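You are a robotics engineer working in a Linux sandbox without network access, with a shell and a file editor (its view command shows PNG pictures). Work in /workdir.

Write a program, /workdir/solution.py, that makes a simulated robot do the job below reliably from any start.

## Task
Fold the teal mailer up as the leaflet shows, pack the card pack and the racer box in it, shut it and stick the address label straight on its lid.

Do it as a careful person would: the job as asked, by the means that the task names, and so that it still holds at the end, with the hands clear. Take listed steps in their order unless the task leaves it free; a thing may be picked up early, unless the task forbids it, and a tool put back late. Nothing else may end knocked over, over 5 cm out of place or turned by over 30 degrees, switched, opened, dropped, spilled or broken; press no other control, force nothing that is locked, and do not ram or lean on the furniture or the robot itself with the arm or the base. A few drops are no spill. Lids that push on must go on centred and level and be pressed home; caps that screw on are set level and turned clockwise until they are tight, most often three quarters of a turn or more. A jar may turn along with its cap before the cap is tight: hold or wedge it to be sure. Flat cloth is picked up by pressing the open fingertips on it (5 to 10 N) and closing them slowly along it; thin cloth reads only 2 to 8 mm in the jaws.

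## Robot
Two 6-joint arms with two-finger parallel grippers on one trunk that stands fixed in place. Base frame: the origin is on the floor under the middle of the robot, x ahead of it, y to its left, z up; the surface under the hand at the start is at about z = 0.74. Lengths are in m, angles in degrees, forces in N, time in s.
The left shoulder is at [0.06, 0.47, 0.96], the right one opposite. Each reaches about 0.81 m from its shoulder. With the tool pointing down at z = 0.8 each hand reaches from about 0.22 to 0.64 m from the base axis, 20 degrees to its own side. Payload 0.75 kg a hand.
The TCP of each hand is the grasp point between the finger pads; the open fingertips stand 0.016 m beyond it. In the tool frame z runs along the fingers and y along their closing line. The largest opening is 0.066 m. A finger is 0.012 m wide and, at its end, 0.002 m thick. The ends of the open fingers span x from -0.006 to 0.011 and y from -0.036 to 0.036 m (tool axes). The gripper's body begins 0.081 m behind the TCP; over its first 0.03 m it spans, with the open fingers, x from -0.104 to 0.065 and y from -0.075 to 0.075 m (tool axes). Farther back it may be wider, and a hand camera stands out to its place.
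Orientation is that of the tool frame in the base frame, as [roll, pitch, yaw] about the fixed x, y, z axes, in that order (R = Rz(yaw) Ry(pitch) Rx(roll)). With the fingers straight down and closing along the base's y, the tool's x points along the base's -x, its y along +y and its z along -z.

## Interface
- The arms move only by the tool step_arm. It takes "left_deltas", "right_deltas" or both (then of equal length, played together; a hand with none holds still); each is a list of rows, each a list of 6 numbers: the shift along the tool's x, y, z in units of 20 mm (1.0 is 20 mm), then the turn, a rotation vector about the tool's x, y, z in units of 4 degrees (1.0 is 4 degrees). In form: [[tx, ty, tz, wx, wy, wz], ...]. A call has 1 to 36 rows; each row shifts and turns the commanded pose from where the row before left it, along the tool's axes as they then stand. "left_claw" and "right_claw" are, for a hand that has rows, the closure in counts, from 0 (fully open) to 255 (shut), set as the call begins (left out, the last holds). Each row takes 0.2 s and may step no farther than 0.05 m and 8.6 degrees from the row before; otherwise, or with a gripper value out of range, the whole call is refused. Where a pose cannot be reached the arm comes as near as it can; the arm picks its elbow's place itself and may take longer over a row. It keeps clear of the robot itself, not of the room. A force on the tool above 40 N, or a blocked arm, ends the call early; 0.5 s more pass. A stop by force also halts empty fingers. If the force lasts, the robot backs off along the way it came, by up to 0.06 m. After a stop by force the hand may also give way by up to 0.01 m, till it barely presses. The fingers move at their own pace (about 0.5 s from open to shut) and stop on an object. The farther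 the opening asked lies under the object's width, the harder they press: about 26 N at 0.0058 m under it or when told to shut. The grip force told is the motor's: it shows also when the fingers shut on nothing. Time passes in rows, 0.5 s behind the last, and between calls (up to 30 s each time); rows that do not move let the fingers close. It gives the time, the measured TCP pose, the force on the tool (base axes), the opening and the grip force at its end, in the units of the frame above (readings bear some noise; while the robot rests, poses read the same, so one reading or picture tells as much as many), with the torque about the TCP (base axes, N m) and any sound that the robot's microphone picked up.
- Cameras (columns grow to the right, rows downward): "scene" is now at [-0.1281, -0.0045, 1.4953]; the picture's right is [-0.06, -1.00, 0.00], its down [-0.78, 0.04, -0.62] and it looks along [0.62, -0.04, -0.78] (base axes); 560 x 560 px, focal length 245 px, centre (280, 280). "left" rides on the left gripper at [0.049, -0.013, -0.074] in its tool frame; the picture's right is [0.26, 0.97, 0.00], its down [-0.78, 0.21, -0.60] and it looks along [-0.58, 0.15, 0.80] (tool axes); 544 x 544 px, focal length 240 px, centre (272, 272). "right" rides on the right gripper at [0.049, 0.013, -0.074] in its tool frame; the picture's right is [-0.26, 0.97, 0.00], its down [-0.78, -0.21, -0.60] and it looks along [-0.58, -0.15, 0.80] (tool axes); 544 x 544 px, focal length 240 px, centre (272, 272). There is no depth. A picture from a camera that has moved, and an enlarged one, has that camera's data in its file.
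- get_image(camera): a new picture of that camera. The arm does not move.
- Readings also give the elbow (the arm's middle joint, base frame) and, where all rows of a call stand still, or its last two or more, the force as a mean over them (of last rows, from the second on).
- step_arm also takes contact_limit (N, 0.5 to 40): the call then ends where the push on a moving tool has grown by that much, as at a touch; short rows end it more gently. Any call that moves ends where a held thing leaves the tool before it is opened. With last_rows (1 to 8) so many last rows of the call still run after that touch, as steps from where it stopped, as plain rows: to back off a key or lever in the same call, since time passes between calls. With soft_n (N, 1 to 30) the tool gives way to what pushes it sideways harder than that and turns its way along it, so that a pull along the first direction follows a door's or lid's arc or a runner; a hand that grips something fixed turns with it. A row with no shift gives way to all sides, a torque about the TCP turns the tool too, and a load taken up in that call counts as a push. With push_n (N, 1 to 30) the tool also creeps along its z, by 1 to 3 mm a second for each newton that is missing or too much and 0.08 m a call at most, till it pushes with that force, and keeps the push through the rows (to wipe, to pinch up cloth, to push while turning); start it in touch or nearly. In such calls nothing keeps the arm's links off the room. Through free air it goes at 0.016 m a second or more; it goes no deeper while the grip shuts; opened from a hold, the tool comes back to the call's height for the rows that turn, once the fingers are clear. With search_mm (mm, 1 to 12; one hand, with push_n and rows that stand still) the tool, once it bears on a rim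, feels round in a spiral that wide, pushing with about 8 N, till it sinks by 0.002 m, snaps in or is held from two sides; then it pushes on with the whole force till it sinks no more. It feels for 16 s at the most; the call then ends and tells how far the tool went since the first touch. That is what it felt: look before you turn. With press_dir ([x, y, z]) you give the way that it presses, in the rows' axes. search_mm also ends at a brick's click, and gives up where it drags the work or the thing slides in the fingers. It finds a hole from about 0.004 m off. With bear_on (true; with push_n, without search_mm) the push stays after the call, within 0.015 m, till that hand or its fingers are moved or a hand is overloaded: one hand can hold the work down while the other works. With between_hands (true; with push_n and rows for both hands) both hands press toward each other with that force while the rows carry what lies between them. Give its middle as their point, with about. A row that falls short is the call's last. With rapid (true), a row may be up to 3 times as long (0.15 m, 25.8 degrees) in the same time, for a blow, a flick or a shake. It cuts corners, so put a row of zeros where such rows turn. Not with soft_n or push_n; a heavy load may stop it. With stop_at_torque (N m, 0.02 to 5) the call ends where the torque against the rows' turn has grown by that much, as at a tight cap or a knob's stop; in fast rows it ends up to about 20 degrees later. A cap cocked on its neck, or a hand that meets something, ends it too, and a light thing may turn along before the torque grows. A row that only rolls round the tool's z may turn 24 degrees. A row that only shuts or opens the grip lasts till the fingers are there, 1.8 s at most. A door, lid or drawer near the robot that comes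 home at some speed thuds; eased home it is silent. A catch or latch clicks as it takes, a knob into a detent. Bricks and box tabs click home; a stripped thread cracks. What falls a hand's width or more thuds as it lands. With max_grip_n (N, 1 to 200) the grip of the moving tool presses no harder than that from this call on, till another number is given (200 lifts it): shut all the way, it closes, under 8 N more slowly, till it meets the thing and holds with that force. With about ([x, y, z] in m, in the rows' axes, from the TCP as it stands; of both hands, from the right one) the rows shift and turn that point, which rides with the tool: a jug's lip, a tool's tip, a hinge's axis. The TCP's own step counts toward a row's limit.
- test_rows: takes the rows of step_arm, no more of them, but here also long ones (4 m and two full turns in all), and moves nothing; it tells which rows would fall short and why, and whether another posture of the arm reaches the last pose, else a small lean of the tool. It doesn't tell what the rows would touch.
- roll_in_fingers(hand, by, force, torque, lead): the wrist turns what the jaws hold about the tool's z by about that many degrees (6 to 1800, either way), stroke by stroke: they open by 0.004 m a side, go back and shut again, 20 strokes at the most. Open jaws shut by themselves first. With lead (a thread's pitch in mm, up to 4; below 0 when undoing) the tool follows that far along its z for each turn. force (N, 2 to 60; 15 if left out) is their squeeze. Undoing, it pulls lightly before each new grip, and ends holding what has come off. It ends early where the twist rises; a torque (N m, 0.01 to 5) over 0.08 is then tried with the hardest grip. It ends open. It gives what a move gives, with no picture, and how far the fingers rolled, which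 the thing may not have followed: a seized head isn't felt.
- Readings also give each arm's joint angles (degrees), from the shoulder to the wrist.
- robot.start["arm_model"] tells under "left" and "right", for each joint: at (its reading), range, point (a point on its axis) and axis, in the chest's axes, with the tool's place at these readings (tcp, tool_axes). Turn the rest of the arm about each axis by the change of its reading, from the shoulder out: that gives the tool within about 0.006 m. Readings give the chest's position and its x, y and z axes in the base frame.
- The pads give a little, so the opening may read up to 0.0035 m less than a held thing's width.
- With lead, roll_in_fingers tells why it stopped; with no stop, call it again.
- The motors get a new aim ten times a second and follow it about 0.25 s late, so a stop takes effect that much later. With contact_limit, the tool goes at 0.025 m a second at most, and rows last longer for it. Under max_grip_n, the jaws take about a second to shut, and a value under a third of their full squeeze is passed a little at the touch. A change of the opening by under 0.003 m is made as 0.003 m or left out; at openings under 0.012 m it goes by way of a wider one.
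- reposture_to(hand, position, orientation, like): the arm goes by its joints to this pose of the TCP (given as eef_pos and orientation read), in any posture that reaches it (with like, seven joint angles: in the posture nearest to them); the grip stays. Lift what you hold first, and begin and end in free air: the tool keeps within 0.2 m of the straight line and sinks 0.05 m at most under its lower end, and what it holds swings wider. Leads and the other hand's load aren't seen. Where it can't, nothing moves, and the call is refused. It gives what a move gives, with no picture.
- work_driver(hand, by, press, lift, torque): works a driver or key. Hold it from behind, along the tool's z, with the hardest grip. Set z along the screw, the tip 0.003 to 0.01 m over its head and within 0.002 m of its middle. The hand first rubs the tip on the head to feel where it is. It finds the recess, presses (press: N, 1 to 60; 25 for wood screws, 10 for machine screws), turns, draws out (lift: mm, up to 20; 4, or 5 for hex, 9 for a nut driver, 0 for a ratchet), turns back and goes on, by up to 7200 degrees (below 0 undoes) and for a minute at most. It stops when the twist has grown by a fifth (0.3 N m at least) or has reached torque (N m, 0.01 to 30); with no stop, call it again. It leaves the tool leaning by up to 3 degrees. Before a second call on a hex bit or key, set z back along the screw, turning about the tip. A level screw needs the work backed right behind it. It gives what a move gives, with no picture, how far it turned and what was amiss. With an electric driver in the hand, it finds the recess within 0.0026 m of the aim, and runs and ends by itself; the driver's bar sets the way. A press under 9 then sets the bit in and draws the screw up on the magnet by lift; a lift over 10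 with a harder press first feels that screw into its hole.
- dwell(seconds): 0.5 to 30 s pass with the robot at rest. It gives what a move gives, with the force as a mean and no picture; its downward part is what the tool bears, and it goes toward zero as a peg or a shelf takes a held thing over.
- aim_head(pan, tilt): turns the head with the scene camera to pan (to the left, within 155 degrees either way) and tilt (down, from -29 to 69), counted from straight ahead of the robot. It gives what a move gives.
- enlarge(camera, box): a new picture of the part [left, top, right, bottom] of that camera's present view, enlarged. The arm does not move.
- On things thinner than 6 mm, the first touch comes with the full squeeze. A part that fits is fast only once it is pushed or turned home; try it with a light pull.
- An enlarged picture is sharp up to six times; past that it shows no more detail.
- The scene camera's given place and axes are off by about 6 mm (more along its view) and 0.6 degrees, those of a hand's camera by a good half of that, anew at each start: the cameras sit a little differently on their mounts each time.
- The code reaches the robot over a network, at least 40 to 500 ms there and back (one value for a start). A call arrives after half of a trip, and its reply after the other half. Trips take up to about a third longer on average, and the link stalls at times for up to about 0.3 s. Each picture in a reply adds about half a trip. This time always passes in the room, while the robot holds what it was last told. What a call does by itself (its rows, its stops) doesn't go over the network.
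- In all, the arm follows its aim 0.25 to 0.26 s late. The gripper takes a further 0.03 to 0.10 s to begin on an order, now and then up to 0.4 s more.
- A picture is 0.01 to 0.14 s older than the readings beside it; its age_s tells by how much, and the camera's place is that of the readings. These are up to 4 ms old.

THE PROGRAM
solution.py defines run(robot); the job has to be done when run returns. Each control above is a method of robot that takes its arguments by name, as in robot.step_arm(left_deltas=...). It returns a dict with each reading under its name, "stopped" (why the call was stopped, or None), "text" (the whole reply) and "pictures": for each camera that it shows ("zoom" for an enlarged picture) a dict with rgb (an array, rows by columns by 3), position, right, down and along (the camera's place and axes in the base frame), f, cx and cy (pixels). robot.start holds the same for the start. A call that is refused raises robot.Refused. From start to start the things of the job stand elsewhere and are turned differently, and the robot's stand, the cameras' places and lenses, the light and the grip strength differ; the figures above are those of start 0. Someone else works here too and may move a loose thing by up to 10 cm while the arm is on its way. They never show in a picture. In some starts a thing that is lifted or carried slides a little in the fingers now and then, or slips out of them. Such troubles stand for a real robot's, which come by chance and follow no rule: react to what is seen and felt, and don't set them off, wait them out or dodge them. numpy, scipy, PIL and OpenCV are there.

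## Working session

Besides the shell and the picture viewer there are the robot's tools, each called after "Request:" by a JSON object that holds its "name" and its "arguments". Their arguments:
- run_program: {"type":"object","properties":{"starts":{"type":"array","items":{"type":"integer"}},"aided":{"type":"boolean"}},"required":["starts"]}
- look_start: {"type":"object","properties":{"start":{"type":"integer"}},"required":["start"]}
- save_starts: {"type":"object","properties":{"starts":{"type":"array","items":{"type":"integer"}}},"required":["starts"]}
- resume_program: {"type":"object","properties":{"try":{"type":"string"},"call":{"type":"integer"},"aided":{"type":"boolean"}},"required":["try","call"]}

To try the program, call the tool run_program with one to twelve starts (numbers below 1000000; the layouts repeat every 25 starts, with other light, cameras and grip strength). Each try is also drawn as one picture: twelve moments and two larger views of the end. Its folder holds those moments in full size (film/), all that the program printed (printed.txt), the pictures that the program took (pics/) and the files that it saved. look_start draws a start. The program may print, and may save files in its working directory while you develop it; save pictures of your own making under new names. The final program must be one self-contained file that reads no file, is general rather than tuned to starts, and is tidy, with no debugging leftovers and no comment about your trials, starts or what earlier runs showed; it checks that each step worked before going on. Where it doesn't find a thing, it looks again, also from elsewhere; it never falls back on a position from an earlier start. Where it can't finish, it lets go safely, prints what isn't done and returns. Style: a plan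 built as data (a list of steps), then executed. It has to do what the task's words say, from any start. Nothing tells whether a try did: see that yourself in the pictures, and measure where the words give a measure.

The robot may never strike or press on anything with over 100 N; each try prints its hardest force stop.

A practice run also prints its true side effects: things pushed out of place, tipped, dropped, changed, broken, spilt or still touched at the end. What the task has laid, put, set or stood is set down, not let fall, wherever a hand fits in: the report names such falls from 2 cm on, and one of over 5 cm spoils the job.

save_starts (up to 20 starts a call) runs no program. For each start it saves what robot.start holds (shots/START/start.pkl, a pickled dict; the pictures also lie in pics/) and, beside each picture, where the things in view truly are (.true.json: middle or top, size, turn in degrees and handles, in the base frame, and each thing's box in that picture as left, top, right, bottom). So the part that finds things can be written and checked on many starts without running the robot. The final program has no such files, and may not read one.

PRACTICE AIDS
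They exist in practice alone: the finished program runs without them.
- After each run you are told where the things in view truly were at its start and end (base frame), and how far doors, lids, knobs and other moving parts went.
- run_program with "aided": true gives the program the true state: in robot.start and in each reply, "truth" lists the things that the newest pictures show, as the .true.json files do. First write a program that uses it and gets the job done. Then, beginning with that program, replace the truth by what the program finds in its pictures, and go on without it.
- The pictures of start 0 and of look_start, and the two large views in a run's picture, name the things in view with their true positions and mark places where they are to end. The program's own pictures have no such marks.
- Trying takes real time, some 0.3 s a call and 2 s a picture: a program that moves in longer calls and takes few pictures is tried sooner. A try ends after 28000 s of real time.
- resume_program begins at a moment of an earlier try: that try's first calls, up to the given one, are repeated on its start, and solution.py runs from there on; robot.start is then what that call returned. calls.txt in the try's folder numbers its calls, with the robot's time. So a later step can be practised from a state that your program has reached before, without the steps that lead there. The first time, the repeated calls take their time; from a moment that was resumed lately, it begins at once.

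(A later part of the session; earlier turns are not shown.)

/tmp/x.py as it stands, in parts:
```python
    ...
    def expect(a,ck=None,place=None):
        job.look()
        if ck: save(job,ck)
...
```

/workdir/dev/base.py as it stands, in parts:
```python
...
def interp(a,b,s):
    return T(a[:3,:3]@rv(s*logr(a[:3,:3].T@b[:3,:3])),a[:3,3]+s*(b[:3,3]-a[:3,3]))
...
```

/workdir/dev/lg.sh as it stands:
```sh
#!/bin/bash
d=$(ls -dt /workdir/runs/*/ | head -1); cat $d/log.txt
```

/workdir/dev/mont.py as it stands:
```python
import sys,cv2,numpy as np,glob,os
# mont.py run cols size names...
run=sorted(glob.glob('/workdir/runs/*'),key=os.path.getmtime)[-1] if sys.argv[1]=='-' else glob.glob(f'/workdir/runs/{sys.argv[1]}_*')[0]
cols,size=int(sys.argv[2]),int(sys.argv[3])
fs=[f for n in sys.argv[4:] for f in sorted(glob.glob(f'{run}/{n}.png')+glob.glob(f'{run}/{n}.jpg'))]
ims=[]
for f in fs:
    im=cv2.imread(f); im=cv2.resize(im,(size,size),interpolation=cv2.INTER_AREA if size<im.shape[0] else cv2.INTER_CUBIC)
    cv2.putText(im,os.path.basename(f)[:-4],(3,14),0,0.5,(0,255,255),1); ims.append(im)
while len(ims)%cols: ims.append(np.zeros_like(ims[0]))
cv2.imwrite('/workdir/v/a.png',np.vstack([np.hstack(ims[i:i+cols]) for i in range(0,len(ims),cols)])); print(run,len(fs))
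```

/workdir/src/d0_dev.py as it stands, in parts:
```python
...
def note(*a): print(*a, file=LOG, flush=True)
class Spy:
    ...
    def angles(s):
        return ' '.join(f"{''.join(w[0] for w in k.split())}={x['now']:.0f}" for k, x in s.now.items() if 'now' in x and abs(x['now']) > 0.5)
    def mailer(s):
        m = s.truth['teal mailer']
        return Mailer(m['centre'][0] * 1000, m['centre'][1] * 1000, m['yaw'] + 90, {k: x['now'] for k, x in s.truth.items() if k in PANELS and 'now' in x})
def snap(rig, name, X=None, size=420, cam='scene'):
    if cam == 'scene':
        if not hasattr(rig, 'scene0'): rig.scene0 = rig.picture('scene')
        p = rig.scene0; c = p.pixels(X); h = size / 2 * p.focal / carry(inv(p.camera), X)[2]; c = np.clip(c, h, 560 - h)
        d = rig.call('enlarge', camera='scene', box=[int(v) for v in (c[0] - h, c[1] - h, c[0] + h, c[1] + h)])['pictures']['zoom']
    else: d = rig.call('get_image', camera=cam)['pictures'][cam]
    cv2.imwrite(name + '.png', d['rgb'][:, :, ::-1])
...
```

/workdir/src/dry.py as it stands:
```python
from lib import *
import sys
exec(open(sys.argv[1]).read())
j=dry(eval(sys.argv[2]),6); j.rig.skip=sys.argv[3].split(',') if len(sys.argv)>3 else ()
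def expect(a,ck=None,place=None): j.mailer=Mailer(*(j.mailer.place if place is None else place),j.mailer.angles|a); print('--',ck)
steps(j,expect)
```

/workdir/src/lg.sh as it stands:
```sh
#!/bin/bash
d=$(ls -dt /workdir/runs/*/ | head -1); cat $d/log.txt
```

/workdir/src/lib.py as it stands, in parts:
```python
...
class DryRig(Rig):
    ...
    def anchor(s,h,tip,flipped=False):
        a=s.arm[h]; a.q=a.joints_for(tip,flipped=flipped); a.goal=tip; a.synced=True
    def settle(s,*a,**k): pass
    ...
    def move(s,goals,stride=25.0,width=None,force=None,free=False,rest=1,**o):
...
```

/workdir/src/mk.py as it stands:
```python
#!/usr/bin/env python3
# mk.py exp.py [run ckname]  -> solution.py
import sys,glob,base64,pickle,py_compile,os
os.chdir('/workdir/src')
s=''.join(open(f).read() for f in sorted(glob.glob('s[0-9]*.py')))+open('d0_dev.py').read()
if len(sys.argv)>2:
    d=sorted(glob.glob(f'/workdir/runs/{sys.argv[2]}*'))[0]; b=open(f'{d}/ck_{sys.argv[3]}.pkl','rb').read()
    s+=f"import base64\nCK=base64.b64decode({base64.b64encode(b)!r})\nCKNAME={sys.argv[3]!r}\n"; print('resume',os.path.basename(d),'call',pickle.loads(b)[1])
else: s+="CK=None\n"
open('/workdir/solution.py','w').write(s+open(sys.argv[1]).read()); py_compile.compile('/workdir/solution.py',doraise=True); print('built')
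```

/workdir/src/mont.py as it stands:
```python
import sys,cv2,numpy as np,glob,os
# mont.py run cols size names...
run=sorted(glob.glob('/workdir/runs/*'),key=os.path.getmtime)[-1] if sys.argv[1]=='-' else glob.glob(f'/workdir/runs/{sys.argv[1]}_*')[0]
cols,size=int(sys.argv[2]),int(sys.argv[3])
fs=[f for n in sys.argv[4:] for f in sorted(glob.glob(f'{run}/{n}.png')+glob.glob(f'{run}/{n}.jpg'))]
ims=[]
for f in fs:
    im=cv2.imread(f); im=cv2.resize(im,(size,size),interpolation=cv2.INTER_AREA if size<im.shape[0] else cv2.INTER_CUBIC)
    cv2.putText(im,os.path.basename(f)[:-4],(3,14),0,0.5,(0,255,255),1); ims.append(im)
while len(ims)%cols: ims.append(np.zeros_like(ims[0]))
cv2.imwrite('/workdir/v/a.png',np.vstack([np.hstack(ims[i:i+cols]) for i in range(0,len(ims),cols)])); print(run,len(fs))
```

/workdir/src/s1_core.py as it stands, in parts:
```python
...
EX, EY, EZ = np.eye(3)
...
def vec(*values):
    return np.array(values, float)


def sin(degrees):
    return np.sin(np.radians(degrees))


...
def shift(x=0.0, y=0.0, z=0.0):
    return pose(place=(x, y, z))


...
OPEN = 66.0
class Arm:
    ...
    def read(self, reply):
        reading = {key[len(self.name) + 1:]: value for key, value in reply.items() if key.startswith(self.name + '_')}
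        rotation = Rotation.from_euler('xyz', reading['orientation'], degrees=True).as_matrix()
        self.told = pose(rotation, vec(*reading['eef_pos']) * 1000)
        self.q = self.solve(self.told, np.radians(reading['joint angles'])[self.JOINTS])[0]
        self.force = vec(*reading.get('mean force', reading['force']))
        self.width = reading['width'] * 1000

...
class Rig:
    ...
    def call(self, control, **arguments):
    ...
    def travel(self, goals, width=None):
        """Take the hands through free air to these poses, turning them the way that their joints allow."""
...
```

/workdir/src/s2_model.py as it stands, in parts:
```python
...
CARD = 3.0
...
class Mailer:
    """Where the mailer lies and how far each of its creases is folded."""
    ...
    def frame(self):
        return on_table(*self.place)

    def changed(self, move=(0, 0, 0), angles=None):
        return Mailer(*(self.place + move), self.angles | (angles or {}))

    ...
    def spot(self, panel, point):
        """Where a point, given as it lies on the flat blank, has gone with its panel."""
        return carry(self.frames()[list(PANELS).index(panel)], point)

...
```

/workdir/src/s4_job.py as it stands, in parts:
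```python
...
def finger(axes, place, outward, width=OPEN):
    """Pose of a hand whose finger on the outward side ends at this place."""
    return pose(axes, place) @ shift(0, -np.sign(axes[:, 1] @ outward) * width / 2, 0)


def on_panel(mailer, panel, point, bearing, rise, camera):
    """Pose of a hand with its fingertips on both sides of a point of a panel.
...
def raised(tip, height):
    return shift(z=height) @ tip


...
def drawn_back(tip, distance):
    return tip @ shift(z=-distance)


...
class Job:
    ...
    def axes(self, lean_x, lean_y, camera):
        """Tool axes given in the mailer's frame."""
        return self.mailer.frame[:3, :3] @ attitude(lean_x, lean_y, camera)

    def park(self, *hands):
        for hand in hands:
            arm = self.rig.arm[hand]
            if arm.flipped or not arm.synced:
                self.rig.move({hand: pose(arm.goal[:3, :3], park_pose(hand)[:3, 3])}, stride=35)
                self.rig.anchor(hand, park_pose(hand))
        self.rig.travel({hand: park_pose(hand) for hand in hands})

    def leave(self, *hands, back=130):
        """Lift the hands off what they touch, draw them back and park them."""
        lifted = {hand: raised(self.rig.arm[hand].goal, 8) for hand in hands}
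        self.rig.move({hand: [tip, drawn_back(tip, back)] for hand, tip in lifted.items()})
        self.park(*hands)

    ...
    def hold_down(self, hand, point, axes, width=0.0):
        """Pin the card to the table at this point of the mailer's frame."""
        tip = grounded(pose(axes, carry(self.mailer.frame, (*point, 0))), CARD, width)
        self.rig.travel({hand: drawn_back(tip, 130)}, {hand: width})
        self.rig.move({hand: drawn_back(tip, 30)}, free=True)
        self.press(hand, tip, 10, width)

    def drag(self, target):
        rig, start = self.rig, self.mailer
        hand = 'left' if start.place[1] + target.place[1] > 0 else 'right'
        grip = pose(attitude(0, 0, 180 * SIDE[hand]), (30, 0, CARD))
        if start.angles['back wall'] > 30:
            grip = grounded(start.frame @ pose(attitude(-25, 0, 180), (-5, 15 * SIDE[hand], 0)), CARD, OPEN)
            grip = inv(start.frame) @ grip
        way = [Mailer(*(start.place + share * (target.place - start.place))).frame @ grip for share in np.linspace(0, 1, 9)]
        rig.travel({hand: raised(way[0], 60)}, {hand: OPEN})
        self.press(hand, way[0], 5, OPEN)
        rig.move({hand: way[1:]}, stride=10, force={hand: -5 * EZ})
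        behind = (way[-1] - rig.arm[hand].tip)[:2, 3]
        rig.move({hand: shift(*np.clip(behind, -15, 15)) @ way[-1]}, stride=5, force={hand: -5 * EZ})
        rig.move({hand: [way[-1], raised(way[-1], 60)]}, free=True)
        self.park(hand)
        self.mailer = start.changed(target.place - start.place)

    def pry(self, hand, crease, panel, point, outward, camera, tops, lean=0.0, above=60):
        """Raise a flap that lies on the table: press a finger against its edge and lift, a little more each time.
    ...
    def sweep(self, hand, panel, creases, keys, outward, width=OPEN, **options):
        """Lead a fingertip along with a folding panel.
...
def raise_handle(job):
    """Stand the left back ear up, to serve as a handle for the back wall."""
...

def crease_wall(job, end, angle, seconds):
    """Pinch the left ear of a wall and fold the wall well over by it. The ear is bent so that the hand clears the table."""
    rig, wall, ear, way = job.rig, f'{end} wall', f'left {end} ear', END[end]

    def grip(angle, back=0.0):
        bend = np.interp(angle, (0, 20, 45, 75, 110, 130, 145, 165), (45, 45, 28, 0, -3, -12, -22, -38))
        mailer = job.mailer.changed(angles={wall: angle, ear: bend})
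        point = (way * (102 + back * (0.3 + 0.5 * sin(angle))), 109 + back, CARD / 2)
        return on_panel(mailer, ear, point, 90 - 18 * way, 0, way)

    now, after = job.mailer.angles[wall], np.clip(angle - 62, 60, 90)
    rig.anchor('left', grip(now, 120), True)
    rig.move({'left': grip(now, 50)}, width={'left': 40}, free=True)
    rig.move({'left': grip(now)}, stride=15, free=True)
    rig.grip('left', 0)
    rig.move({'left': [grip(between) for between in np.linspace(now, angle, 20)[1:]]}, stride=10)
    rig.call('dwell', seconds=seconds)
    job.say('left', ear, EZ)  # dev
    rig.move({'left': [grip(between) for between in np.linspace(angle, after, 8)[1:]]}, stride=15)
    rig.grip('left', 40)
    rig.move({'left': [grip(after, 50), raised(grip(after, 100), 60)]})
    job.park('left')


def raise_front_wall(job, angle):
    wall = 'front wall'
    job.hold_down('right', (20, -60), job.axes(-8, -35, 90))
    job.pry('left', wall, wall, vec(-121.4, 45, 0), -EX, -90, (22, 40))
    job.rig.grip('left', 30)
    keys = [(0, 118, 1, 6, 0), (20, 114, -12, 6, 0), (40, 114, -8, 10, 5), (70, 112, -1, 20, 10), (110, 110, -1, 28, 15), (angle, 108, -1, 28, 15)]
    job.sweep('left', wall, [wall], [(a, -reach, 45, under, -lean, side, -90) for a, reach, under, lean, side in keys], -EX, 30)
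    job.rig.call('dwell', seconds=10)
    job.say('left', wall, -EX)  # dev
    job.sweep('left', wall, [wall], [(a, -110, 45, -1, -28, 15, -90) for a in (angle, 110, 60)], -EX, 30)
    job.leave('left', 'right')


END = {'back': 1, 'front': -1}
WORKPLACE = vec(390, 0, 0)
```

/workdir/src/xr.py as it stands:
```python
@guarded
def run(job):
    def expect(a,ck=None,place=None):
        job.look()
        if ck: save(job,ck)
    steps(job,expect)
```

```bash
cd /workdir/src; python3 - <<'E'
s=open('s4_job.py').read()
i=s.index('def crease_wall')
s=s[:i]+'''def crease_wall(job, end, angle, seconds):
    """Pinch the left ear of a wall and fold the wall well over by it. The ear is bent so that the hand clears the table."""
    rig, wall, ear, way = job.rig, f'{end} wall', f'left {end} ear', END[end]

    def bent(angle):
        bend = np.interp(angle, (0, 20, 35, 45, 60, 75, 110, 130, 145, 165), (45, 40, 29, 22, 11, 0, -3, -12, -22, -38))
        return job.mailer.changed(angles={wall: angle, ear: bend})

    def grip(angle, back=0.0):
        point = (way * (102 + back * (0.3 + 0.5 * sin(angle))), 109 + back, CARD / 2)
        return on_panel(bent(angle), ear, point, 90 - 18 * way, 0, way)

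    now, after = job.mailer.angles[wall], np.clip(angle - 62, 60, 90)
    aside = shift(*(job.mailer.spot(ear, (way * 102, 125, 0)) - bent(now).spot(ear, (way * 102, 125, 0))))
    rig.anchor('left', grip(now, 120), True)
    rig.move({'left': aside @ grip(now, 50)}, width={'left': 44}, free=True)
    rig.move({'left': aside @ grip(now)}, stride=15, free=True)
    job.say('left', ear, EZ)  # dev
    rig.move({'left': grip(now)}, width={'left': 0}, rest=4)
    rig.move({'left': [grip(between) for between in np.linspace(now, angle, 20)[1:]]}, stride=10)
    rig.call('dwell', seconds=seconds)
    job.say('left', ear, EZ)  # dev
    rig.move({'left': [grip(between) for between in np.linspace(angle, after, 8)[1:]]}, stride=15)
    rig.grip('left', 40)
    rig.move({'left': [grip(after, 50), raised(grip(after, 100), 60)]})
    job.park('left')


def raise_front_wall(job):
    wall = 'front wall'
    job.hold_down('right', (-22, -50), job.axes(-5, -25, 90))
    job.pry('left', wall, wall, vec(-121.4, 50, 0), -EX, -90, (22, 40))
    keys = [(0, 118, 1, 6), (20, 114, -12, 6), (40, 114, -8, 10), (70, 112, -1, 18), (94, 110, -1, 15)]
    job.sweep('left', wall, [wall], [(a, -reach, 50, under, -lean, 0, -90) for a, reach, under, lean in keys], -EX)
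    job.rig.call('dwell', seconds=10)
    job.say('left', wall, -EX)  # dev
    job.sweep('left', wall, [wall], [(94, -110, 50, -1, -15, 0, -90), (60, -116, 50, -1, -15, 0, -90), (40, -128, 50, -1, -10, 0, -90)], -EX)
    job.leave('left', 'right')


END = {'back': 1, 'front': -1}
WORKPLACE = vec(395, 0, 0)
'''
s=s.replace("rig.travel({hand: raised(way[0], 60)}, {hand: OPEN})","rig.travel({hand: drawn_back(way[0], 130)}, {hand: OPEN})")
s=s.replace("""        rig.move({hand: [way[-1], raised(way[-1], 60)]}, free=True)
        self.park(hand)
""","""        rig.move({hand: way[-1]})
        self.leave(hand)
""")
open('s4_job.py','w').write(s)
E
cat > x6.py <<'E'
def steps(job,expect):
    raise_handle(job); expect({'left back ear':55},'h')
    crease_wall(job,'back',130,3); expect({'back wall':66,'left back ear':0},'b1'); job.say()
    job.drag(Mailer(*WORKPLACE)); expect({},'d2',WORKPLACE); job.say()
    crease_wall(job,'back',160,15); expect({'back wall':88,'left back ear':0},'b2'); job.say()
    raise_front_wall(job); expect({'front wall':42},'f1'); job.say()
    crease_wall(job,'front',152,15); expect({'front wall':88,'left front ear':0},'f2'); job.say()
E
python3 dry.py x6.py "Mailer(297,0,0)" lbe,fw,floor,bw,lfe | tail -n +6;python3 dry.py x6.py "Mailer(297,-100,0)" lbe,fw,floor,bw,lfe | head -4; cat x6.py xr.py > /tmp/x.py; python3 mk.py /tmp/x.py 027 drag
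```

```text
-- b1
29 r.d405-lid=0 r.d405-tf=0 r.f+-lid=0 r.f--lid=0
30 r.f+-lid=0 r.f--lid=0 r.d405-lid=0 r.d405-tf=0
31 r.f+-lid=0 r.f--lid=0 r.d405-lid=0 r.d405-tf=0
32 r.f+-lid=0 r.f--lid=0 r.d405-lid=0 r.d405-tf=0
-- d2
37 l.cube-liw=5
38 l.cube-liw=5
-- b2
-- f1
-- f2
14 l.cube-r.d405=23 l.f--r.rail=14
15 l.cube-r.d405=23
-- h
resume 027_start13 call 57
builtTraceback (most recent call last):
  File "/workdir/src/dry.py", line 6, in <module>
    steps(j,expect)
    ~~~~~^^^^^^^^^^
  File "<string>", line 3, in steps
  File "/workdir/src/s4_job.py", line 166, in crease_wall
    rig.anchor('left', grip(now, 120), True)
    ~~~~~~~~~~^^^^^^^^^^^^^^^^^^^^^^^^^^^^^^
  File "/workdir/src/lib.py", line 72, in anchor
    a=s.arm[h]; a.q=a.joints_for(tip,flipped=flipped); a.goal=tip; a.synced=True
                    ~~~~~~~~~~~~^^^^^^^^^^^^^^^^^^^^^
  File "/workdir/src/s1_core.py", line 190, in joints_for
    raise Setback(f'the {self.name} hand cannot reach {tip[:3, 3].round()}')
lib.Setback: the left hand cannot reach [435.  88. 840.]
```

Request:
{"name": "resume_program", "arguments": {"try": "027_start13", "call": 57, "aided": true}}

```text
start 13: the program ran to its end; ended at 356 s after 111 calls; force stops 0; side effects: none; picture: runs/045_start13/film.png
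truly, at the start (base frame, m): teal mailer middle [0.348, 0.0, 0.741], turned -90.0 degrees; card pack middle [0.345, 0.323, 0.758], turned -6.0 degrees; teal mailer inside top [0.352, 0.0, 0.743], turned -90.0 degrees; racer box middle [0.365, 0.452, 0.76], turned -13.0 degrees; address label middle [0.278, -0.348, 0.815], turned -99.0 degrees; teal mailer right outer wall middle [0.347, -0.126, 0.741], turned to -0.0 degrees (shut 90.0, open 0.0); teal mailer left inner wall middle [0.348, 0.197, 0.741], turned to 0.0 degrees (shut 90.0, open 0.0); teal mailer right wall top middle [0.347, -0.162, 0.741], turned to 0.0 degrees (shut 90.0, open 0.0); teal mailer right front ear middle [0.26, -0.115, 0.741], turned to -0.0 degrees (shut 90.0, open 0.0); teal mailer left wall top middle [0.348, 0.162, 0.741], turned to 0.0 degrees (shut 90.0, open 0.0); teal mailer right back ear middle [0.435, -0.115, 0.741], turned to 0.0 degrees (shut 90.0, open 0.0); teal mailer right inner wall middle [0.347, -0.197, 0.741], turned to 0.0 degrees (shut 90.0, open 0.0); teal mailer left outer wall middle [0.348, 0.126, 0.741], turned to -0.0 degrees (shut 90.0, open 0.0); teal mailer front wall middle [0.259, 0.0, 0.741], turned to 0.0 degrees (shut 90.0, open 0.0); teal mailer back wall middle [0.437, 0.0, 0.741], turned to -0.0 degrees (shut 90.0, open 0.0); teal mailer left back ear middle [0.436, 0.115, 0.741], turned to 0.0 degrees (shut 90.0, open 0.0)
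truly, at the end (base frame, m): teal mailer middle [0.394, 0.002, 0.741], turned -101.0 degrees; card pack middle [0.345, 0.323, 0.758], turned -6.0 degrees; teal mailer inside top [0.398, 0.001, 0.743], turned -101.0 degrees; racer box middle [0.365, 0.452, 0.76], turned -13.0 degrees; address label middle [0.278, -0.348, 0.815], turned -99.0 degrees; teal mailer left front ear middle [0.33, 0.132, 0.742], turned to 1.2 degrees (shut 90.0, open 0.0); teal mailer left wall top middle [0.425, 0.161, 0.742], turned to 0.8 degrees (shut 90.0, open 0.0); teal mailer left inner wall middle [0.431, 0.196, 0.743], turned to 1.0 degrees (shut 90.0, open 0.0); teal mailer left outer wall middle [0.418, 0.126, 0.742], turned to 0.0 degrees (shut 90.0, open 0.0); teal mailer front wall middle [0.307, 0.019, 0.742], turned to 0.7 degrees (shut 90.0, open 0.0); teal mailer left back ear middle [0.471, 0.105, 0.773], turned to 5.0 degrees (shut 90.0, open 0.0); order board middle [0.355, 0.392, 0.744], turned -9.0 degrees; teal mailer left lid wing middle [0.475, 0.095, 0.861], turned to 0.0 degrees (shut 90.0, open 0.0); label feeder middle [0.319, -0.355, 0.777], turned -99.0 degrees; teal mailer back wall middle [0.451, -0.009, 0.774], turned to 87.3 degrees (shut 90.0, open 0.0); teal mailer lid middle [0.455, -0.009, 0.861], turned to 0.1 degrees (shut 90.0, open 0.0)
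truly, parts that move: teal mailer right outer wall turns from 90 (shut) to 0 (open) degrees: -0 at the start, -0 to 0.3 on the way, 0.2 at the end; teal mailer left inner wall turns from 90 (shut) to 0 (open) degrees: 0 at the start, 0 to 1.7 on the way, 1 at the end; teal mailer right wall top turns from 90 (shut) to 0 (open) degrees: 0 at the start, 0 to 0.2 on the way, 0.2 at the end; teal mailer right front ear turns from 90 (shut) to 0 (open) degrees: -0 at the start, -0 to 0.3 on the way, 0.3 at the end; teal mailer left wall top turns from 90 (shut) to 0 (open) degrees: 0 at the start, 0 to 4.3 on the way, 0.8 at the end; teal mailer right back ear turns from 90 (shut) to 0 (open) degrees: 0 at the start, -32.5 to 0 on the way, -16.2 at the end; teal mailer right inner wall turns from 90 (shut) to 0 (open) degrees: 0 at the start, 0 to 0.3 on the way, 0.3 at the end; teal mailer left outer wall turns from 90 (shut) to 0 (open) degrees: -0 at the start, -0 to 4.6 on the way, 0 at the end
```

```bash
cd /workdir/src; ./lg.sh | cut -c1-200; python3 mont.py - 6 250 's0[6-9]' 's1*' 's2*'
```

```text
s00 lbe=18 at [304.   3.   2.] tip [ 89.7 142.9   0.3] F [-2.  6. -7.] w 66.1
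s01 lbe=3 at [304.   3.   2.] tip [ 89.1 149.6  -2.9] F [-5.  6.  8.] w 66.1
s02 lbe=48 at [304.   3.   2.] tip [ 90.4 139.7  -2.8] F [ 1.  2. -6.] w 66.1
s03 lbe=21 at [304.   3.   2.] tip [ 88.5 145.1 -20.9] F [-0. -0. 10.] w 66.1
s04 lbe=107 at [304.   4.   2.] tip [ 91.7 131.9  -0.1] F [-8. 10.  2.] w 66.1
s05 lbe=55 at [304.   4.   2.] tip [ 89.8 161.2  -3. ] F [10. -8. -5.] w 66.1
== checkpoint h call 87 t 175.9
s06 lbe=55 at [304.   4.   2.] tip [102.1 113.3  26.5] F [-7.  4.  5.] w 44.1
s07 lbe=-11 bw=129 fw=1 at [303.   4.   1.] tip [102.4 108.9   0.8] F [ 4. -2. -8.] w 1.9
== checkpoint b1 call 103 t 214.3
s08 lbe=6 low=1 at [307.   1.   4.] tip [   2.6 -332.9  256.6] F [ 2.  0. -1.] w 0.0
== checkpoint d2 call 116 t 239.2
s09 lfe=1 at [398.  -2.  -3.] tip [ -47.9 -332.2  257.3] F [ 1.  0. -0.] w 0.0
s10 lbe=7 bw=63 lfe=1 fw=1 at [398.  -2.  -3.] tip [101.4 108.5  23.3] F [-9.  3.  6.] w 43.7
s11 lbe=-35 low=5 lfe=4 bw=149 fw=3 rbe=-32 at [395.  -5.  -5.] tip [104.4 113.1   0.2] F [ 5. -3.  1.] w 2.3
== checkpoint b2 call 132 t 287.1
s12 liw=1 lwt=1 lfe=1 rbe=-16 at [391.   2.  -9.] tip [  -5.1 -338.1  257.9] F [-1.  1. -0.] w 0.0
s13 fw=1 lfe=1 rbe=-16 bw=88 lwt=1 at [393.   3. -10.] tip [-109.7   49.9   24.5] F [-2.  0. -6.] w 65.7
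s14 fw=1 lfe=1 rbe=-16 bw=88 at [393.   3. -10.] tip [-129.7   47.4   -1.5] F [-2.  6. 10.] w 66.1
s15 fw=1 lfe=1 rbe=-16 bw=88 lwt=1 at [394.   2. -11.] tip [-101.6   50.2   42.8] F [-0.  1. -7.] w 65.7
s16 fw=1 lfe=1 rbe=-16 bw=88 at [394.   2. -11.] tip [-131.3   44.9   -1.1] F [ 0. -1.  5.] w 65.7
s17 fw=1 rbe=-16 bw=88 lfe=1 lbe=5 at [394.   3. -11.] tip [-60.9  47.   54.8] F [-7. 11.  2.] w 65.7
s18 fw=1 rbe=-16 bw=88 lfe=1 lbe=5 at [394.   3. -11.] tip [-59.8  46.3  55.1] F [-5.  7.  1.] w 65.7
s19 fw=1 lfe=1 rbe=-16 bw=88 at [394.   3. -11.] tip [-118.7   45.3   44. ] F [ 1. -3.  2.] w 65.7
== checkpoint f1 call 165 t 350.5
s20 liw=1 lwt=1 lfe=1 rbe=-16 at [394.   2. -11.] tip [   1.8 -339.6  251.4] F [ 0. -0. -7.] w 0.0
NOTE 168 left hand out of reach, approached as far as the arm can : row 4 (row 4: the arm would meet the robot's body; short by 0.022 m and 0.0 degrees)
expect)
  File "solution.py", line 942, in steps
    crease_wall(job,'front',152,15); expect({'front wall':88,'left front ear':0},'f2'); job.say()
  File "solution.py", line 835, in crease_wall
    rig.move({'left': aside @ grip(now, 50)}, width={'left': 44}, free=True)
  File "solution.py", line 288, in move
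    self.play({hand: way + way[-1:] * rest for hand, way in commands.items()}, width or {}, options)
  File "solution.py", line 308, in play
    raise Setback(f'a move was stopped: {trouble}')
<run_path>.Setback: a move was stopped: left hand out of reach, approached as far as the arm can
/workdir/runs/045_start13 15
```

View /workdir/v/a.png

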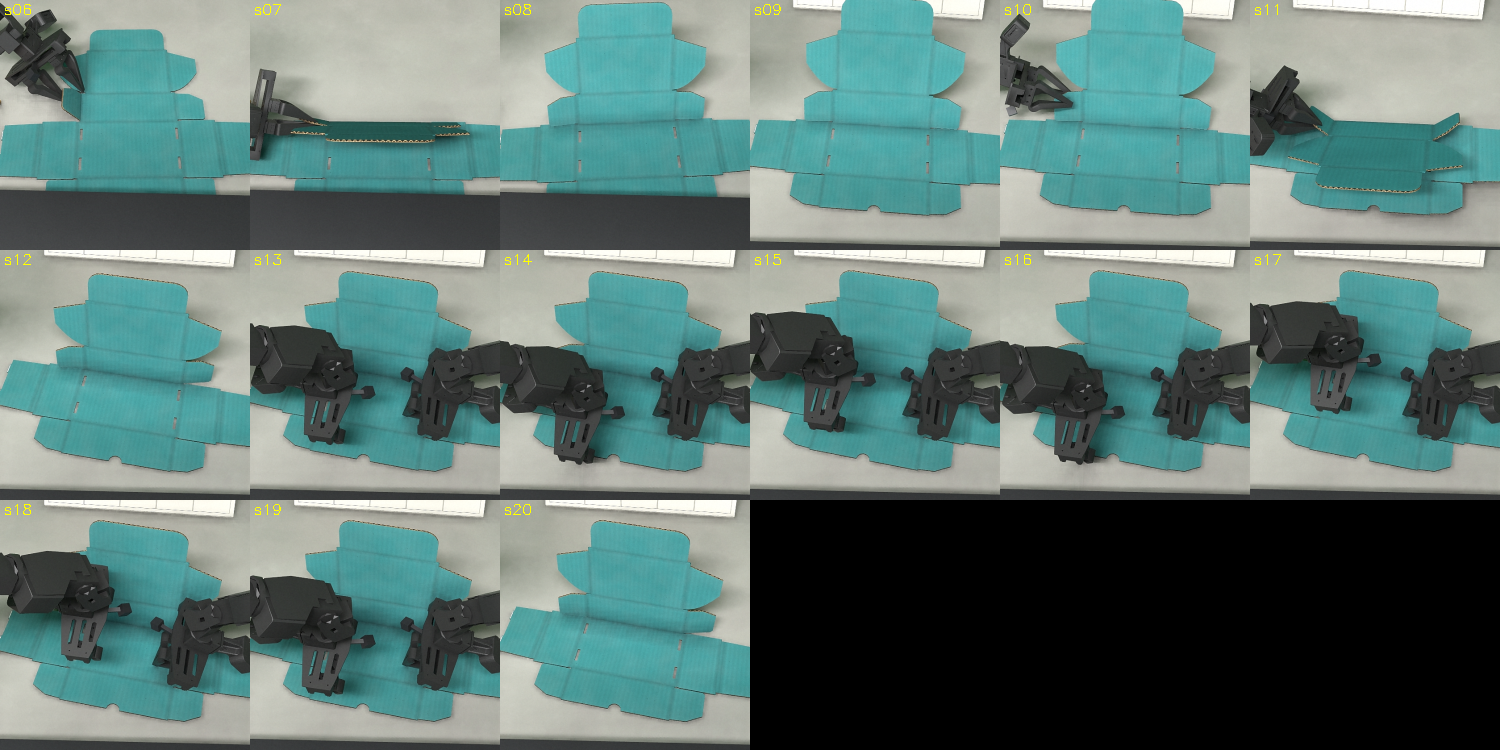

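```bash
cd /workdir/src; cat > x2.py <<'E'
def steps(job,expect):
    rig=job.rig; wall='front wall'; hand='left'
    job.hold_down('right', (-22, -50), job.axes(-5, -25, 90)); job.look(); job.say('right')
    flat=job.mailer.changed(angles={wall:0}); way=flat.frame[:3,:3]@-EX; point=vec(-121.4,50,0)
    for tilt,F in ((6,5),(6,9),(12,9),(6,13)):
        axes=job.axes(-tilt,0,-90)
        def at(angle,beyond=0.):
            return raised(finger(axes,flat.changed(angles={wall:angle}).spot(wall,point-beyond*EX),way),-0.5+5.2*abs(axes[2,0]))
        note('---',tilt,F)
        rig.travel({hand: raised(at(0, 5), 50)}, {hand: OPEN})
        rig.move({hand: raised(at(0, 5), 6)}, free=True); rig.settle(hand)
        rig.move({hand: at(0, 5)}, stride=4)
        rig.move({hand: at(0)}, stride=4, force={hand: -F * way}, rest=2); job.say(hand,wall,way)
        for a in (4,10,18,26):
            rig.move({hand: at(a)}, stride=3, force={hand: -F * way}); job.say(hand,wall,way)
        rig.move({hand: [at(20, 7), at(10, 7), raised(at(0, 5), 3)]}, stride=10); job.say(hand,wall,way)
        job.look(); flat=job.mailer.changed(angles={wall:0})
        if job.mailer.angles[wall]>4: break
E
cat x2.py xr.py > /tmp/x.py; python3 mk.py /tmp/x.py 045 b2
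```

```text
resume 045_start13 call 132
built
```

Request:
{"name": "resume_program", "arguments": {"try": "045_start13", "call": 132, "aided": true}}

```text
start 13: the program ran to its end; ended at 374 s after 79 calls; force stops 0; side effects: order box is still touched; picture: runs/046_start13/film.png
truly, at the start (base frame, m): teal mailer middle [0.348, 0.0, 0.741], turned -90.0 degrees; card pack middle [0.345, 0.323, 0.758], turned -6.0 degrees; teal mailer inside top [0.352, 0.0, 0.743], turned -90.0 degrees; racer box middle [0.365, 0.452, 0.76], turned -13.0 degrees; address label middle [0.278, -0.348, 0.815], turned -99.0 degrees; teal mailer right outer wall middle [0.347, -0.126, 0.741], turned to -0.0 degrees (shut 90.0, open 0.0); teal mailer left inner wall middle [0.348, 0.197, 0.741], turned to 0.0 degrees (shut 90.0, open 0.0); teal mailer right wall top middle [0.347, -0.162, 0.741], turned to 0.0 degrees (shut 90.0, open 0.0); teal mailer right front ear middle [0.26, -0.115, 0.741], turned to -0.0 degrees (shut 90.0, open 0.0); teal mailer left wall top middle [0.348, 0.162, 0.741], turned to 0.0 degrees (shut 90.0, open 0.0); teal mailer right back ear middle [0.435, -0.115, 0.741], turned to 0.0 degrees (shut 90.0, open 0.0); teal mailer right inner wall middle [0.347, -0.197, 0.741], turned to 0.0 degrees (shut 90.0, open 0.0); teal mailer left outer wall middle [0.348, 0.126, 0.741], turned to -0.0 degrees (shut 90.0, open 0.0); teal mailer front wall middle [0.259, 0.0, 0.741], turned to 0.0 degrees (shut 90.0, open 0.0); teal mailer back wall middle [0.437, 0.0, 0.741], turned to -0.0 degrees (shut 90.0, open 0.0); teal mailer left back ear middle [0.436, 0.115, 0.741], turned to 0.0 degrees (shut 90.0, open 0.0)
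truly, at the end (base frame, m): teal mailer middle [0.405, -0.004, 0.741], turned -107.0 degrees; card pack middle [0.345, 0.323, 0.758], turned -6.0 degrees; teal mailer inside top [0.409, -0.005, 0.743], turned -107.0 degrees; racer box middle [0.365, 0.452, 0.76], turned -13.0 degrees; address label middle [0.278, -0.348, 0.815], turned -99.0 degrees; teal mailer front wall middle [0.32, 0.022, 0.742], turned to 0.0 degrees (shut 90.0, open 0.0); teal mailer left front ear middle [0.354, 0.132, 0.742], turned to 1.1 degrees (shut 90.0, open 0.0); teal mailer right outer wall middle [0.369, -0.124, 0.742], turned to 0.0 degrees (shut 90.0, open 0.0); teal mailer right front ear middle [0.289, -0.089, 0.742], turned to 0.2 degrees (shut 90.0, open 0.0); teal mailer right wall top middle [0.359, -0.159, 0.742], turned to -0.0 degrees (shut 90.0, open 0.0); teal mailer right back ear middle [0.435, -0.132, 0.772], turned to -15.6 degrees (shut 90.0, open 0.0); teal mailer back wall middle [0.461, -0.02, 0.774], turned to 86.6 degrees (shut 90.0, open 0.0); teal mailer left outer wall middle [0.442, 0.117, 0.742], turned to 0.0 degrees (shut 90.0, open 0.0); teal mailer right inner wall middle [0.349, -0.192, 0.742], turned to -0.0 degrees (shut 90.0, open 0.0); teal mailer right lid wing middle [0.436, -0.124, 0.861], turned to 0.0 degrees (shut 90.0, open 0.0); teal mailer lid middle [0.467, -0.022, 0.861], turned to -0.4 degrees (shut 90.0, open 0.0)
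truly, parts that move: teal mailer right outer wall turns from 90 (shut) to 0 (open) degrees: -0 at the start, -0 to 0.1 on the way, 0 at the end; teal mailer left inner wall turns from 90 (shut) to 0 (open) degrees: 0 at the start, 0 to 1.4 on the way, 1.1 at the end; teal mailer right wall top turns from 90 (shut) to 0 (open) degrees: 0 at the start, -0.1 to 0 on the way, -0 at the end; teal mailer right front ear turns from 90 (shut) to 0 (open) degrees: -0 at the start, -0 to 0.2 on the way, 0.2 at the end; teal mailer left wall top turns from 90 (shut) to 0 (open) degrees: 0 at the start, 0 to 4.8 on the way, 0.7 at the end; teal mailer right back ear turns from 90 (shut) to 0 (open) degrees: 0 at the start, -31.5 to 0 on the way, -15.6 at the end; teal mailer right inner wall turns from 90 (shut) to 0 (open) degrees: 0 at the start, 0 to 0 on the way, -0 at the end; teal mailer left outer wall turns from 90 (shut) to 0 (open) degrees: -0 at the start, -0 to 4.1 on the way, 0 at the end
```

```bash
cd /workdir/src; ./lg.sh | cut -c1-200
```

```text
s00 fw=1 rbe=-16 bw=89 lfe=1 at [393.   3.  -8.] tip [-24.9 -51.7   5.5] F [-2. -4. 23.] w 0.0
--- 6 5
s01 lfe=1 rbe=-16 bw=88 lwt=1 at [394.   3.  -9.] tip [-120.9   49.6    0.3] F [-10.  13.   4.] w 66.1
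s02 fw=1 lfe=1 rbe=-16 bw=88 lwt=1 at [394.   3.  -9.] tip [-120.8   49.3    0.4] F [-3.  2. -7.] w 66.1
s03 fw=1 lfe=1 rbe=-16 bw=88 lwt=1 at [394.   3.  -9.] tip [-112.2   50.3   11.2] F [ 0. -0. -7.] w 65.7
s04 fw=1 lfe=1 rbe=-16 bw=88 lwt=1 at [394.   3.  -9.] tip [-109.    48.7   21. ] F [ 2. -4. -6.] w 65.7
s05 fw=1 lfe=1 rbe=-16 bw=88 lwt=1 at [394.   3.  -9.] tip [-106.    49.6   28.7] F [ 0.  0. -8.] w 65.7
s06 fw=1 lfe=1 rbe=-16 bw=88 at [394.   3.  -9.] tip [-127.5   47.     1.2] F [-3.  6.  3.] w 65.7
--- 6 9
s07 lfe=1 rbe=-16 bw=88 lwt=1 at [398.   1. -12.] tip [-108.2   53.8    4.3] F [-7.  9.  3.] w 65.7
s08 lfe=1 rbe=-16 bw=88 lwt=1 at [398.   1. -12.] tip [-109.3   52.     7.4] F [ 4. -8. -7.] w 65.7
s09 lfe=1 rbe=-16 bw=88 lwt=1 at [398.   1. -12.] tip [-108.    51.6   14.7] F [ 0.  1. -8.] w 65.7
s10 lfe=1 rbe=-16 bw=88 lwt=1 at [398.   1. -12.] tip [-105.4   51.7   24.2] F [ 2. -3. -6.] w 65.7
s11 lfe=1 rbe=-16 bw=88 lwt=1 at [398.   1. -12.] tip [-103.3   52.2   32.2] F [ 0.  0. -6.] w 65.7
s12 lfe=1 rbe=-16 bw=88 at [398.   1. -12.] tip [-132.8   43.4    2.1] F [-2.  3.  4.] w 65.7
--- 12 9
s13 lfe=1 rbe=-16 bw=87 lwt=1 at [401.  -1. -14.] tip [-107.6   53.4    5.5] F [-5.  9.  3.] w 65.7
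s14 lfe=1 rbe=-16 bw=87 lwt=1 at [401.  -1. -14.] tip [-108.6   54.3    8.1] F [ 4. -5. -7.] w 65.7
s15 lfe=1 rbe=-16 bw=87 lwt=1 at [401.  -1. -14.] tip [-107.    53.1   16.1] F [-0.  0. -7.] w 65.7
s16 lfe=1 rbe=-16 bw=87 lwt=1 at [401.  -1. -14.] tip [-106.2   53.1   23.9] F [-1.  0. -7.] w 65.7
s17 lfe=1 rbe=-16 bw=87 lwt=1 at [401.  -1. -14.] tip [-102.1   54.2   32.6] F [ 0.  0. -7.] w 65.7
s18 lfe=1 rbe=-16 bw=87 at [401.  -1. -14.] tip [-131.7   45.8    2.9] F [-5.  6.  4.] w 65.7
--- 6 13
s19 lfe=1 rbe=-16 bw=87 lwt=1 lbe=4 at [405.  -4. -17.] tip [-99.9  59.1   8. ] F [-6.  9.  3.] w 65.7
s20 lfe=1 rbe=-16 bw=87 lwt=1 lbe=4 at [405.  -4. -17.] tip [-100.3   58.2   11. ] F [ 5. -8. -6.] w 65.7
s21 lfe=1 rbe=-16 bw=87 lwt=1 lbe=4 at [405.  -4. -17.] tip [-99.5  58.   18.4] F [ 1. -2. -6.] w 65.7
s22 lfe=1 rbe=-16 bw=87 lwt=1 lbe=4 at [405.  -4. -17.] tip [-97.4  57.8  27.3] F [ 2. -3. -6.] w 65.7
s23 lfe=1 rbe=-16 bw=87 lwt=1 lbe=4 at [405.  -4. -17.] tip [-94.   58.9  35.6] F [-0. -0. -7.] w 65.7
s24 lfe=1 rbe=-16 bw=87 at [405.  -4. -17.] tip [-133.7   44.4    2.9] F [-5.  8.  4.] w 65.7
```

```bash
cd /workdir/src; cat > x2.py <<'E'
def steps(job,expect):
    rig=job.rig; wall='front wall'; hand='left'
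    job.hold_down('right', (-22, -15), job.axes(-5, -35, 90)); job.look(); job.say('right')
    flat=job.mailer.changed(angles={wall:0}); way=flat.frame[:3,:3]@-EX; point=vec(-121.4,40,0)
    for tilt,F,D,w in ((6,5,3,30),(6,7,3,30),(0,6,3,30),(15,6,3,30)):
        axes=job.axes(-tilt,0,-90)
        def at(angle,beyond=0.):
            return raised(finger(axes,flat.changed(angles={wall:angle}).spot(wall,point-beyond*EX),way,w),-0.5+5.2*abs(axes[2,0]))
        note('---',tilt,F,D,w)
        rig.travel({hand: raised(at(0, 5), 50)}, {hand: w})
        rig.move({hand: raised(at(0, 5), 6)}, free=True); rig.settle(hand)
        rig.move({hand: at(0, 5)}, stride=4, force={hand:-D*EZ}); job.say(hand,wall,way)
        rig.move({hand: at(0)}, stride=2, force={hand: -F * way-D*EZ}, rest=2); job.say(hand,wall,way)
        snap(rig,f'h{tilt}_{F}',cam='left')
        for a in (1,4,8,14,22):
            rig.move({hand: at(a)}, stride=2, force={hand: -F * way}); job.say(hand,wall,way)
        rig.move({hand: [at(20, 7), at(10, 7), raised(at(0, 5), 3)]}, stride=10); job.say(hand,wall,way)
        job.look(); flat=job.mailer.changed(angles={wall:0})
        if job.mailer.angles[wall]>2.5: break
E
cat x2.py xr.py > /tmp/x.py; python3 mk.py /tmp/x.py 045 b2
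```

```text
resume 045_start13 call 132
built
```

Request:
{"name": "resume_program", "arguments": {"try": "045_start13", "call": 132, "aided": true}}

```text
start 13: the program ran to its end; ended at 388 s after 97 calls; force stops 0; side effects: order box is still touched; picture: runs/047_start13/film.png
truly, at the start (base frame, m): teal mailer middle [0.348, 0.0, 0.741], turned -90.0 degrees; card pack middle [0.345, 0.323, 0.758], turned -6.0 degrees; teal mailer inside top [0.352, 0.0, 0.743], turned -90.0 degrees; racer box middle [0.365, 0.452, 0.76], turned -13.0 degrees; address label middle [0.278, -0.348, 0.815], turned -99.0 degrees; teal mailer right outer wall middle [0.347, -0.126, 0.741], turned to -0.0 degrees (shut 90.0, open 0.0); teal mailer left inner wall middle [0.348, 0.197, 0.741], turned to 0.0 degrees (shut 90.0, open 0.0); teal mailer right wall top middle [0.347, -0.162, 0.741], turned to 0.0 degrees (shut 90.0, open 0.0); teal mailer right front ear middle [0.26, -0.115, 0.741], turned to -0.0 degrees (shut 90.0, open 0.0); teal mailer left wall top middle [0.348, 0.162, 0.741], turned to 0.0 degrees (shut 90.0, open 0.0); teal mailer right back ear middle [0.435, -0.115, 0.741], turned to 0.0 degrees (shut 90.0, open 0.0); teal mailer right inner wall middle [0.347, -0.197, 0.741], turned to 0.0 degrees (shut 90.0, open 0.0); teal mailer left outer wall middle [0.348, 0.126, 0.741], turned to -0.0 degrees (shut 90.0, open 0.0); teal mailer front wall middle [0.259, 0.0, 0.741], turned to 0.0 degrees (shut 90.0, open 0.0); teal mailer back wall middle [0.437, 0.0, 0.741], turned to -0.0 degrees (shut 90.0, open 0.0); teal mailer left back ear middle [0.436, 0.115, 0.741], turned to 0.0 degrees (shut 90.0, open 0.0)
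truly, at the end (base frame, m): teal mailer middle [0.399, 0.003, 0.741], turned -100.0 degrees; card pack middle [0.345, 0.323, 0.758], turned -6.0 degrees; teal mailer inside top [0.403, 0.003, 0.743], turned -100.0 degrees; racer box middle [0.365, 0.452, 0.76], turned -13.0 degrees; address label middle [0.278, -0.348, 0.815], turned -99.0 degrees; teal mailer front wall middle [0.311, 0.019, 0.742], turned to 0.5 degrees (shut 90.0, open 0.0); teal mailer left front ear middle [0.333, 0.132, 0.742], turned to 1.2 degrees (shut 90.0, open 0.0); teal mailer back wall middle [0.456, -0.007, 0.774], turned to 87.8 degrees (shut 90.0, open 0.0); teal mailer right outer wall middle [0.376, -0.121, 0.742], turned to 0.0 degrees (shut 90.0, open 0.0); teal mailer right front ear middle [0.292, -0.094, 0.742], turned to 0.2 degrees (shut 90.0, open 0.0); teal mailer right back ear middle [0.442, -0.12, 0.772], turned to -15.5 degrees (shut 90.0, open 0.0); teal mailer right wall top middle [0.37, -0.156, 0.742], turned to -0.1 degrees (shut 90.0, open 0.0); teal mailer lid middle [0.459, -0.008, 0.861], turned to -0.4 degrees (shut 90.0, open 0.0); teal mailer left outer wall middle [0.421, 0.127, 0.742], turned to 0.1 degrees (shut 90.0, open 0.0); teal mailer right lid wing middle [0.441, -0.112, 0.862], turned to 0.0 degrees (shut 90.0, open 0.0); teal mailer left wall top middle [0.427, 0.163, 0.742], turned to 0.8 degrees (shut 90.0, open 0.0)
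truly, parts that move: teal mailer right outer wall turns from 90 (shut) to 0 (open) degrees: -0 at the start, -0 to -0 on the way, 0 at the end; teal mailer left inner wall turns from 90 (shut) to 0 (open) degrees: 0 at the start, 0 to 1.1 on the way, 1.1 at the end; teal mailer right wall top turns from 90 (shut) to 0 (open) degrees: 0 at the start, -0.1 to 0 on the way, -0.1 at the end; teal mailer right front ear turns from 90 (shut) to 0 (open) degrees: -0 at the start, -0 to 0.2 on the way, 0.2 at the end; teal mailer left wall top turns from 90 (shut) to 0 (open) degrees: 0 at the start, 0 to 0.8 on the way, 0.8 at the end; teal mailer right back ear turns from 90 (shut) to 0 (open) degrees: 0 at the start, -15.6 to 0 on the way, -15.5 at the end; teal mailer right inner wall turns from 90 (shut) to 0 (open) degrees: 0 at the start, 0 to 0 on the way, -0 at the end; teal mailer left outer wall turns from 90 (shut) to 0 (open) degrees: -0 at the start, -0 to 0.5 on the way, 0.1 at the end
```

```bash
cd /workdir/src; ./lg.sh | sed 's/lfe=1 //; s/rbe=-16 //; s/lwt=1 //' | cut -c1-200
```

```text
s00 fw=1 bw=88 lbe=4 at [393.   4.  -8.] tip [-25.8 -19.    6.3] F [ -8. -12.  24.] w 0.0
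--- 6 5 3 30
s01 bw=88 at [394.   4.  -8.] tip [-128.4   41.5   -0.4] F [ 0. -1. 14.] w 30.0
s02 bw=88 at [394.   4.  -8.] tip [-121.    41.    -0.3] F [-8.  9.  7.] w 30.0
s03 bw=88 at [394.   5.  -8.] tip [-120.3   40.2   -0.2] F [-6.  6. -2.] w 30.4
s04 fw=3 bw=88 at [394.   5.  -8.] tip [-120.2   40.5    0.1] F [  3. -11.  -8.] w 30.4
s05 fw=1 bw=88 at [394.   5.  -9.] tip [-120.7   38.1    5.1] F [-4.  2. -8.] w 30.4
s06 fw=1 bw=88 at [394.   5.  -9.] tip [-110.7   38.9   16.7] F [ 1. -2. -6.] w 29.6
s07 fw=1 bw=88 at [394.   5.  -9.] tip [-108.8   40.2   24.3] F [-0.  0. -7.] w 29.6
s08 fw=1 bw=88 at [394.   5.  -9.] tip [-127.7   35.6    1.3] F [-4.  7.  3.] w 29.6
--- 6 7 3 30
s09 bw=88 lbe=4 at [395.   5.  -9.] tip [-128.6   41.    -0.5] F [-3.  4. 12.] w 30.0
s10 bw=88 lbe=4 at [395.   5.  -9.] tip [-121.    41.6   -0.3] F [-12.  14.   8.] w 30.8
s11 bw=88 lbe=4 at [395.   5.  -9.] tip [-120.8   41.6   -0.5] F [-9. 10.  1.] w 30.8
s12 fw=2 bw=88 at [397.   4.  -9.] tip [-120.7   42.8    0.3] F [-4.  1. -9.] w 30.8
s13 fw=1 bw=88 lbe=4 at [397.   4. -10.] tip [-109.8   42.    11.2] F [ 0.  1. -7.] w 29.6
s14 fw=1 bw=88 at [397.   4. -10.] tip [-107.8   41.5   19.7] F [ 3. -7. -6.] w 29.6
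s15 fw=1 bw=88 at [397.   4. -10.] tip [-105.6   42.5   26.9] F [-1. -0. -8.] w 29.6
s16 fw=1 bw=88 lbe=4 at [397.   4. -10.] tip [-129.1   36.8    2.7] F [-3.  6.  4.] w 29.6
--- 0 6 3 30
s17 bw=88 at [398.   4. -10.] tip [-126.1   40.6    2.7] F [-10.  14.  16.] w 28.9
s18 bw=88 at [398.   4. -10.] tip [-121.    39.5    2.4] F [-14.  16.  15.] w 29.3
s19 bw=88 at [398.   3. -10.] tip [-120.7   40.1    2.3] F [-5. -1. 14.] w 29.3
s20 bw=88 at [398.   3. -10.] tip [-107.7   48.     6.6] F [ 6. -9. -5.] w 29.6
s21 bw=88 at [398.   3. -10.] tip [-106.9   47.2    9.6] F [ 1.  1. -7.] w 29.6
s22 bw=88 at [398.   3. -10.] tip [-105.4   45.7   18.1] F [ 1. -1. -7.] w 29.6
s23 bw=88 at [398.   3. -10.] tip [-103.    46.6   26.2] F [-1.  0. -8.] w 29.6
s24 bw=88 at [398.   3. -10.] tip [-126.1   41.3    2.7] F [-4.  7.  4.] w 29.6
--- 15 6 3 30
s25 bw=88 at [398.   3. -10.] tip [-127.3   41.7    0.6] F [-2.  2. 15.] w 29.6
s26 bw=88 at [398.   3. -10.] tip [-120.2   41.4    0.5] F [-10.  12.   9.] w 30.4
s27 bw=88 at [398.   3. -10.] tip [-120.2   41.4    0.5] F [-9. 10.  4.] w 30.8
s28 fw=2 bw=88 at [399.   3. -10.] tip [-120.9   41.3    0.3] F [ -0.  -7. -10.] w 30.8
s29 bw=88 at [399.   3. -10.] tip [-117.5   42.7    8.6] F [-0. -0. -7.] w 29.6
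s30 bw=88 lbe=4 at [399.   3. -10.] tip [-108.5   44.5   18.3] F [-0.  1. -7.] w 29.6
s31 bw=88 lbe=4 at [399.   3. -10.] tip [-105.3   44.8   27.5] F [ 0. -0. -7.] w 29.6
s32 bw=88 at [399.   3. -10.] tip [-126.3   40.2    2.1] F [-2.  5.  4.] w 29.6
```

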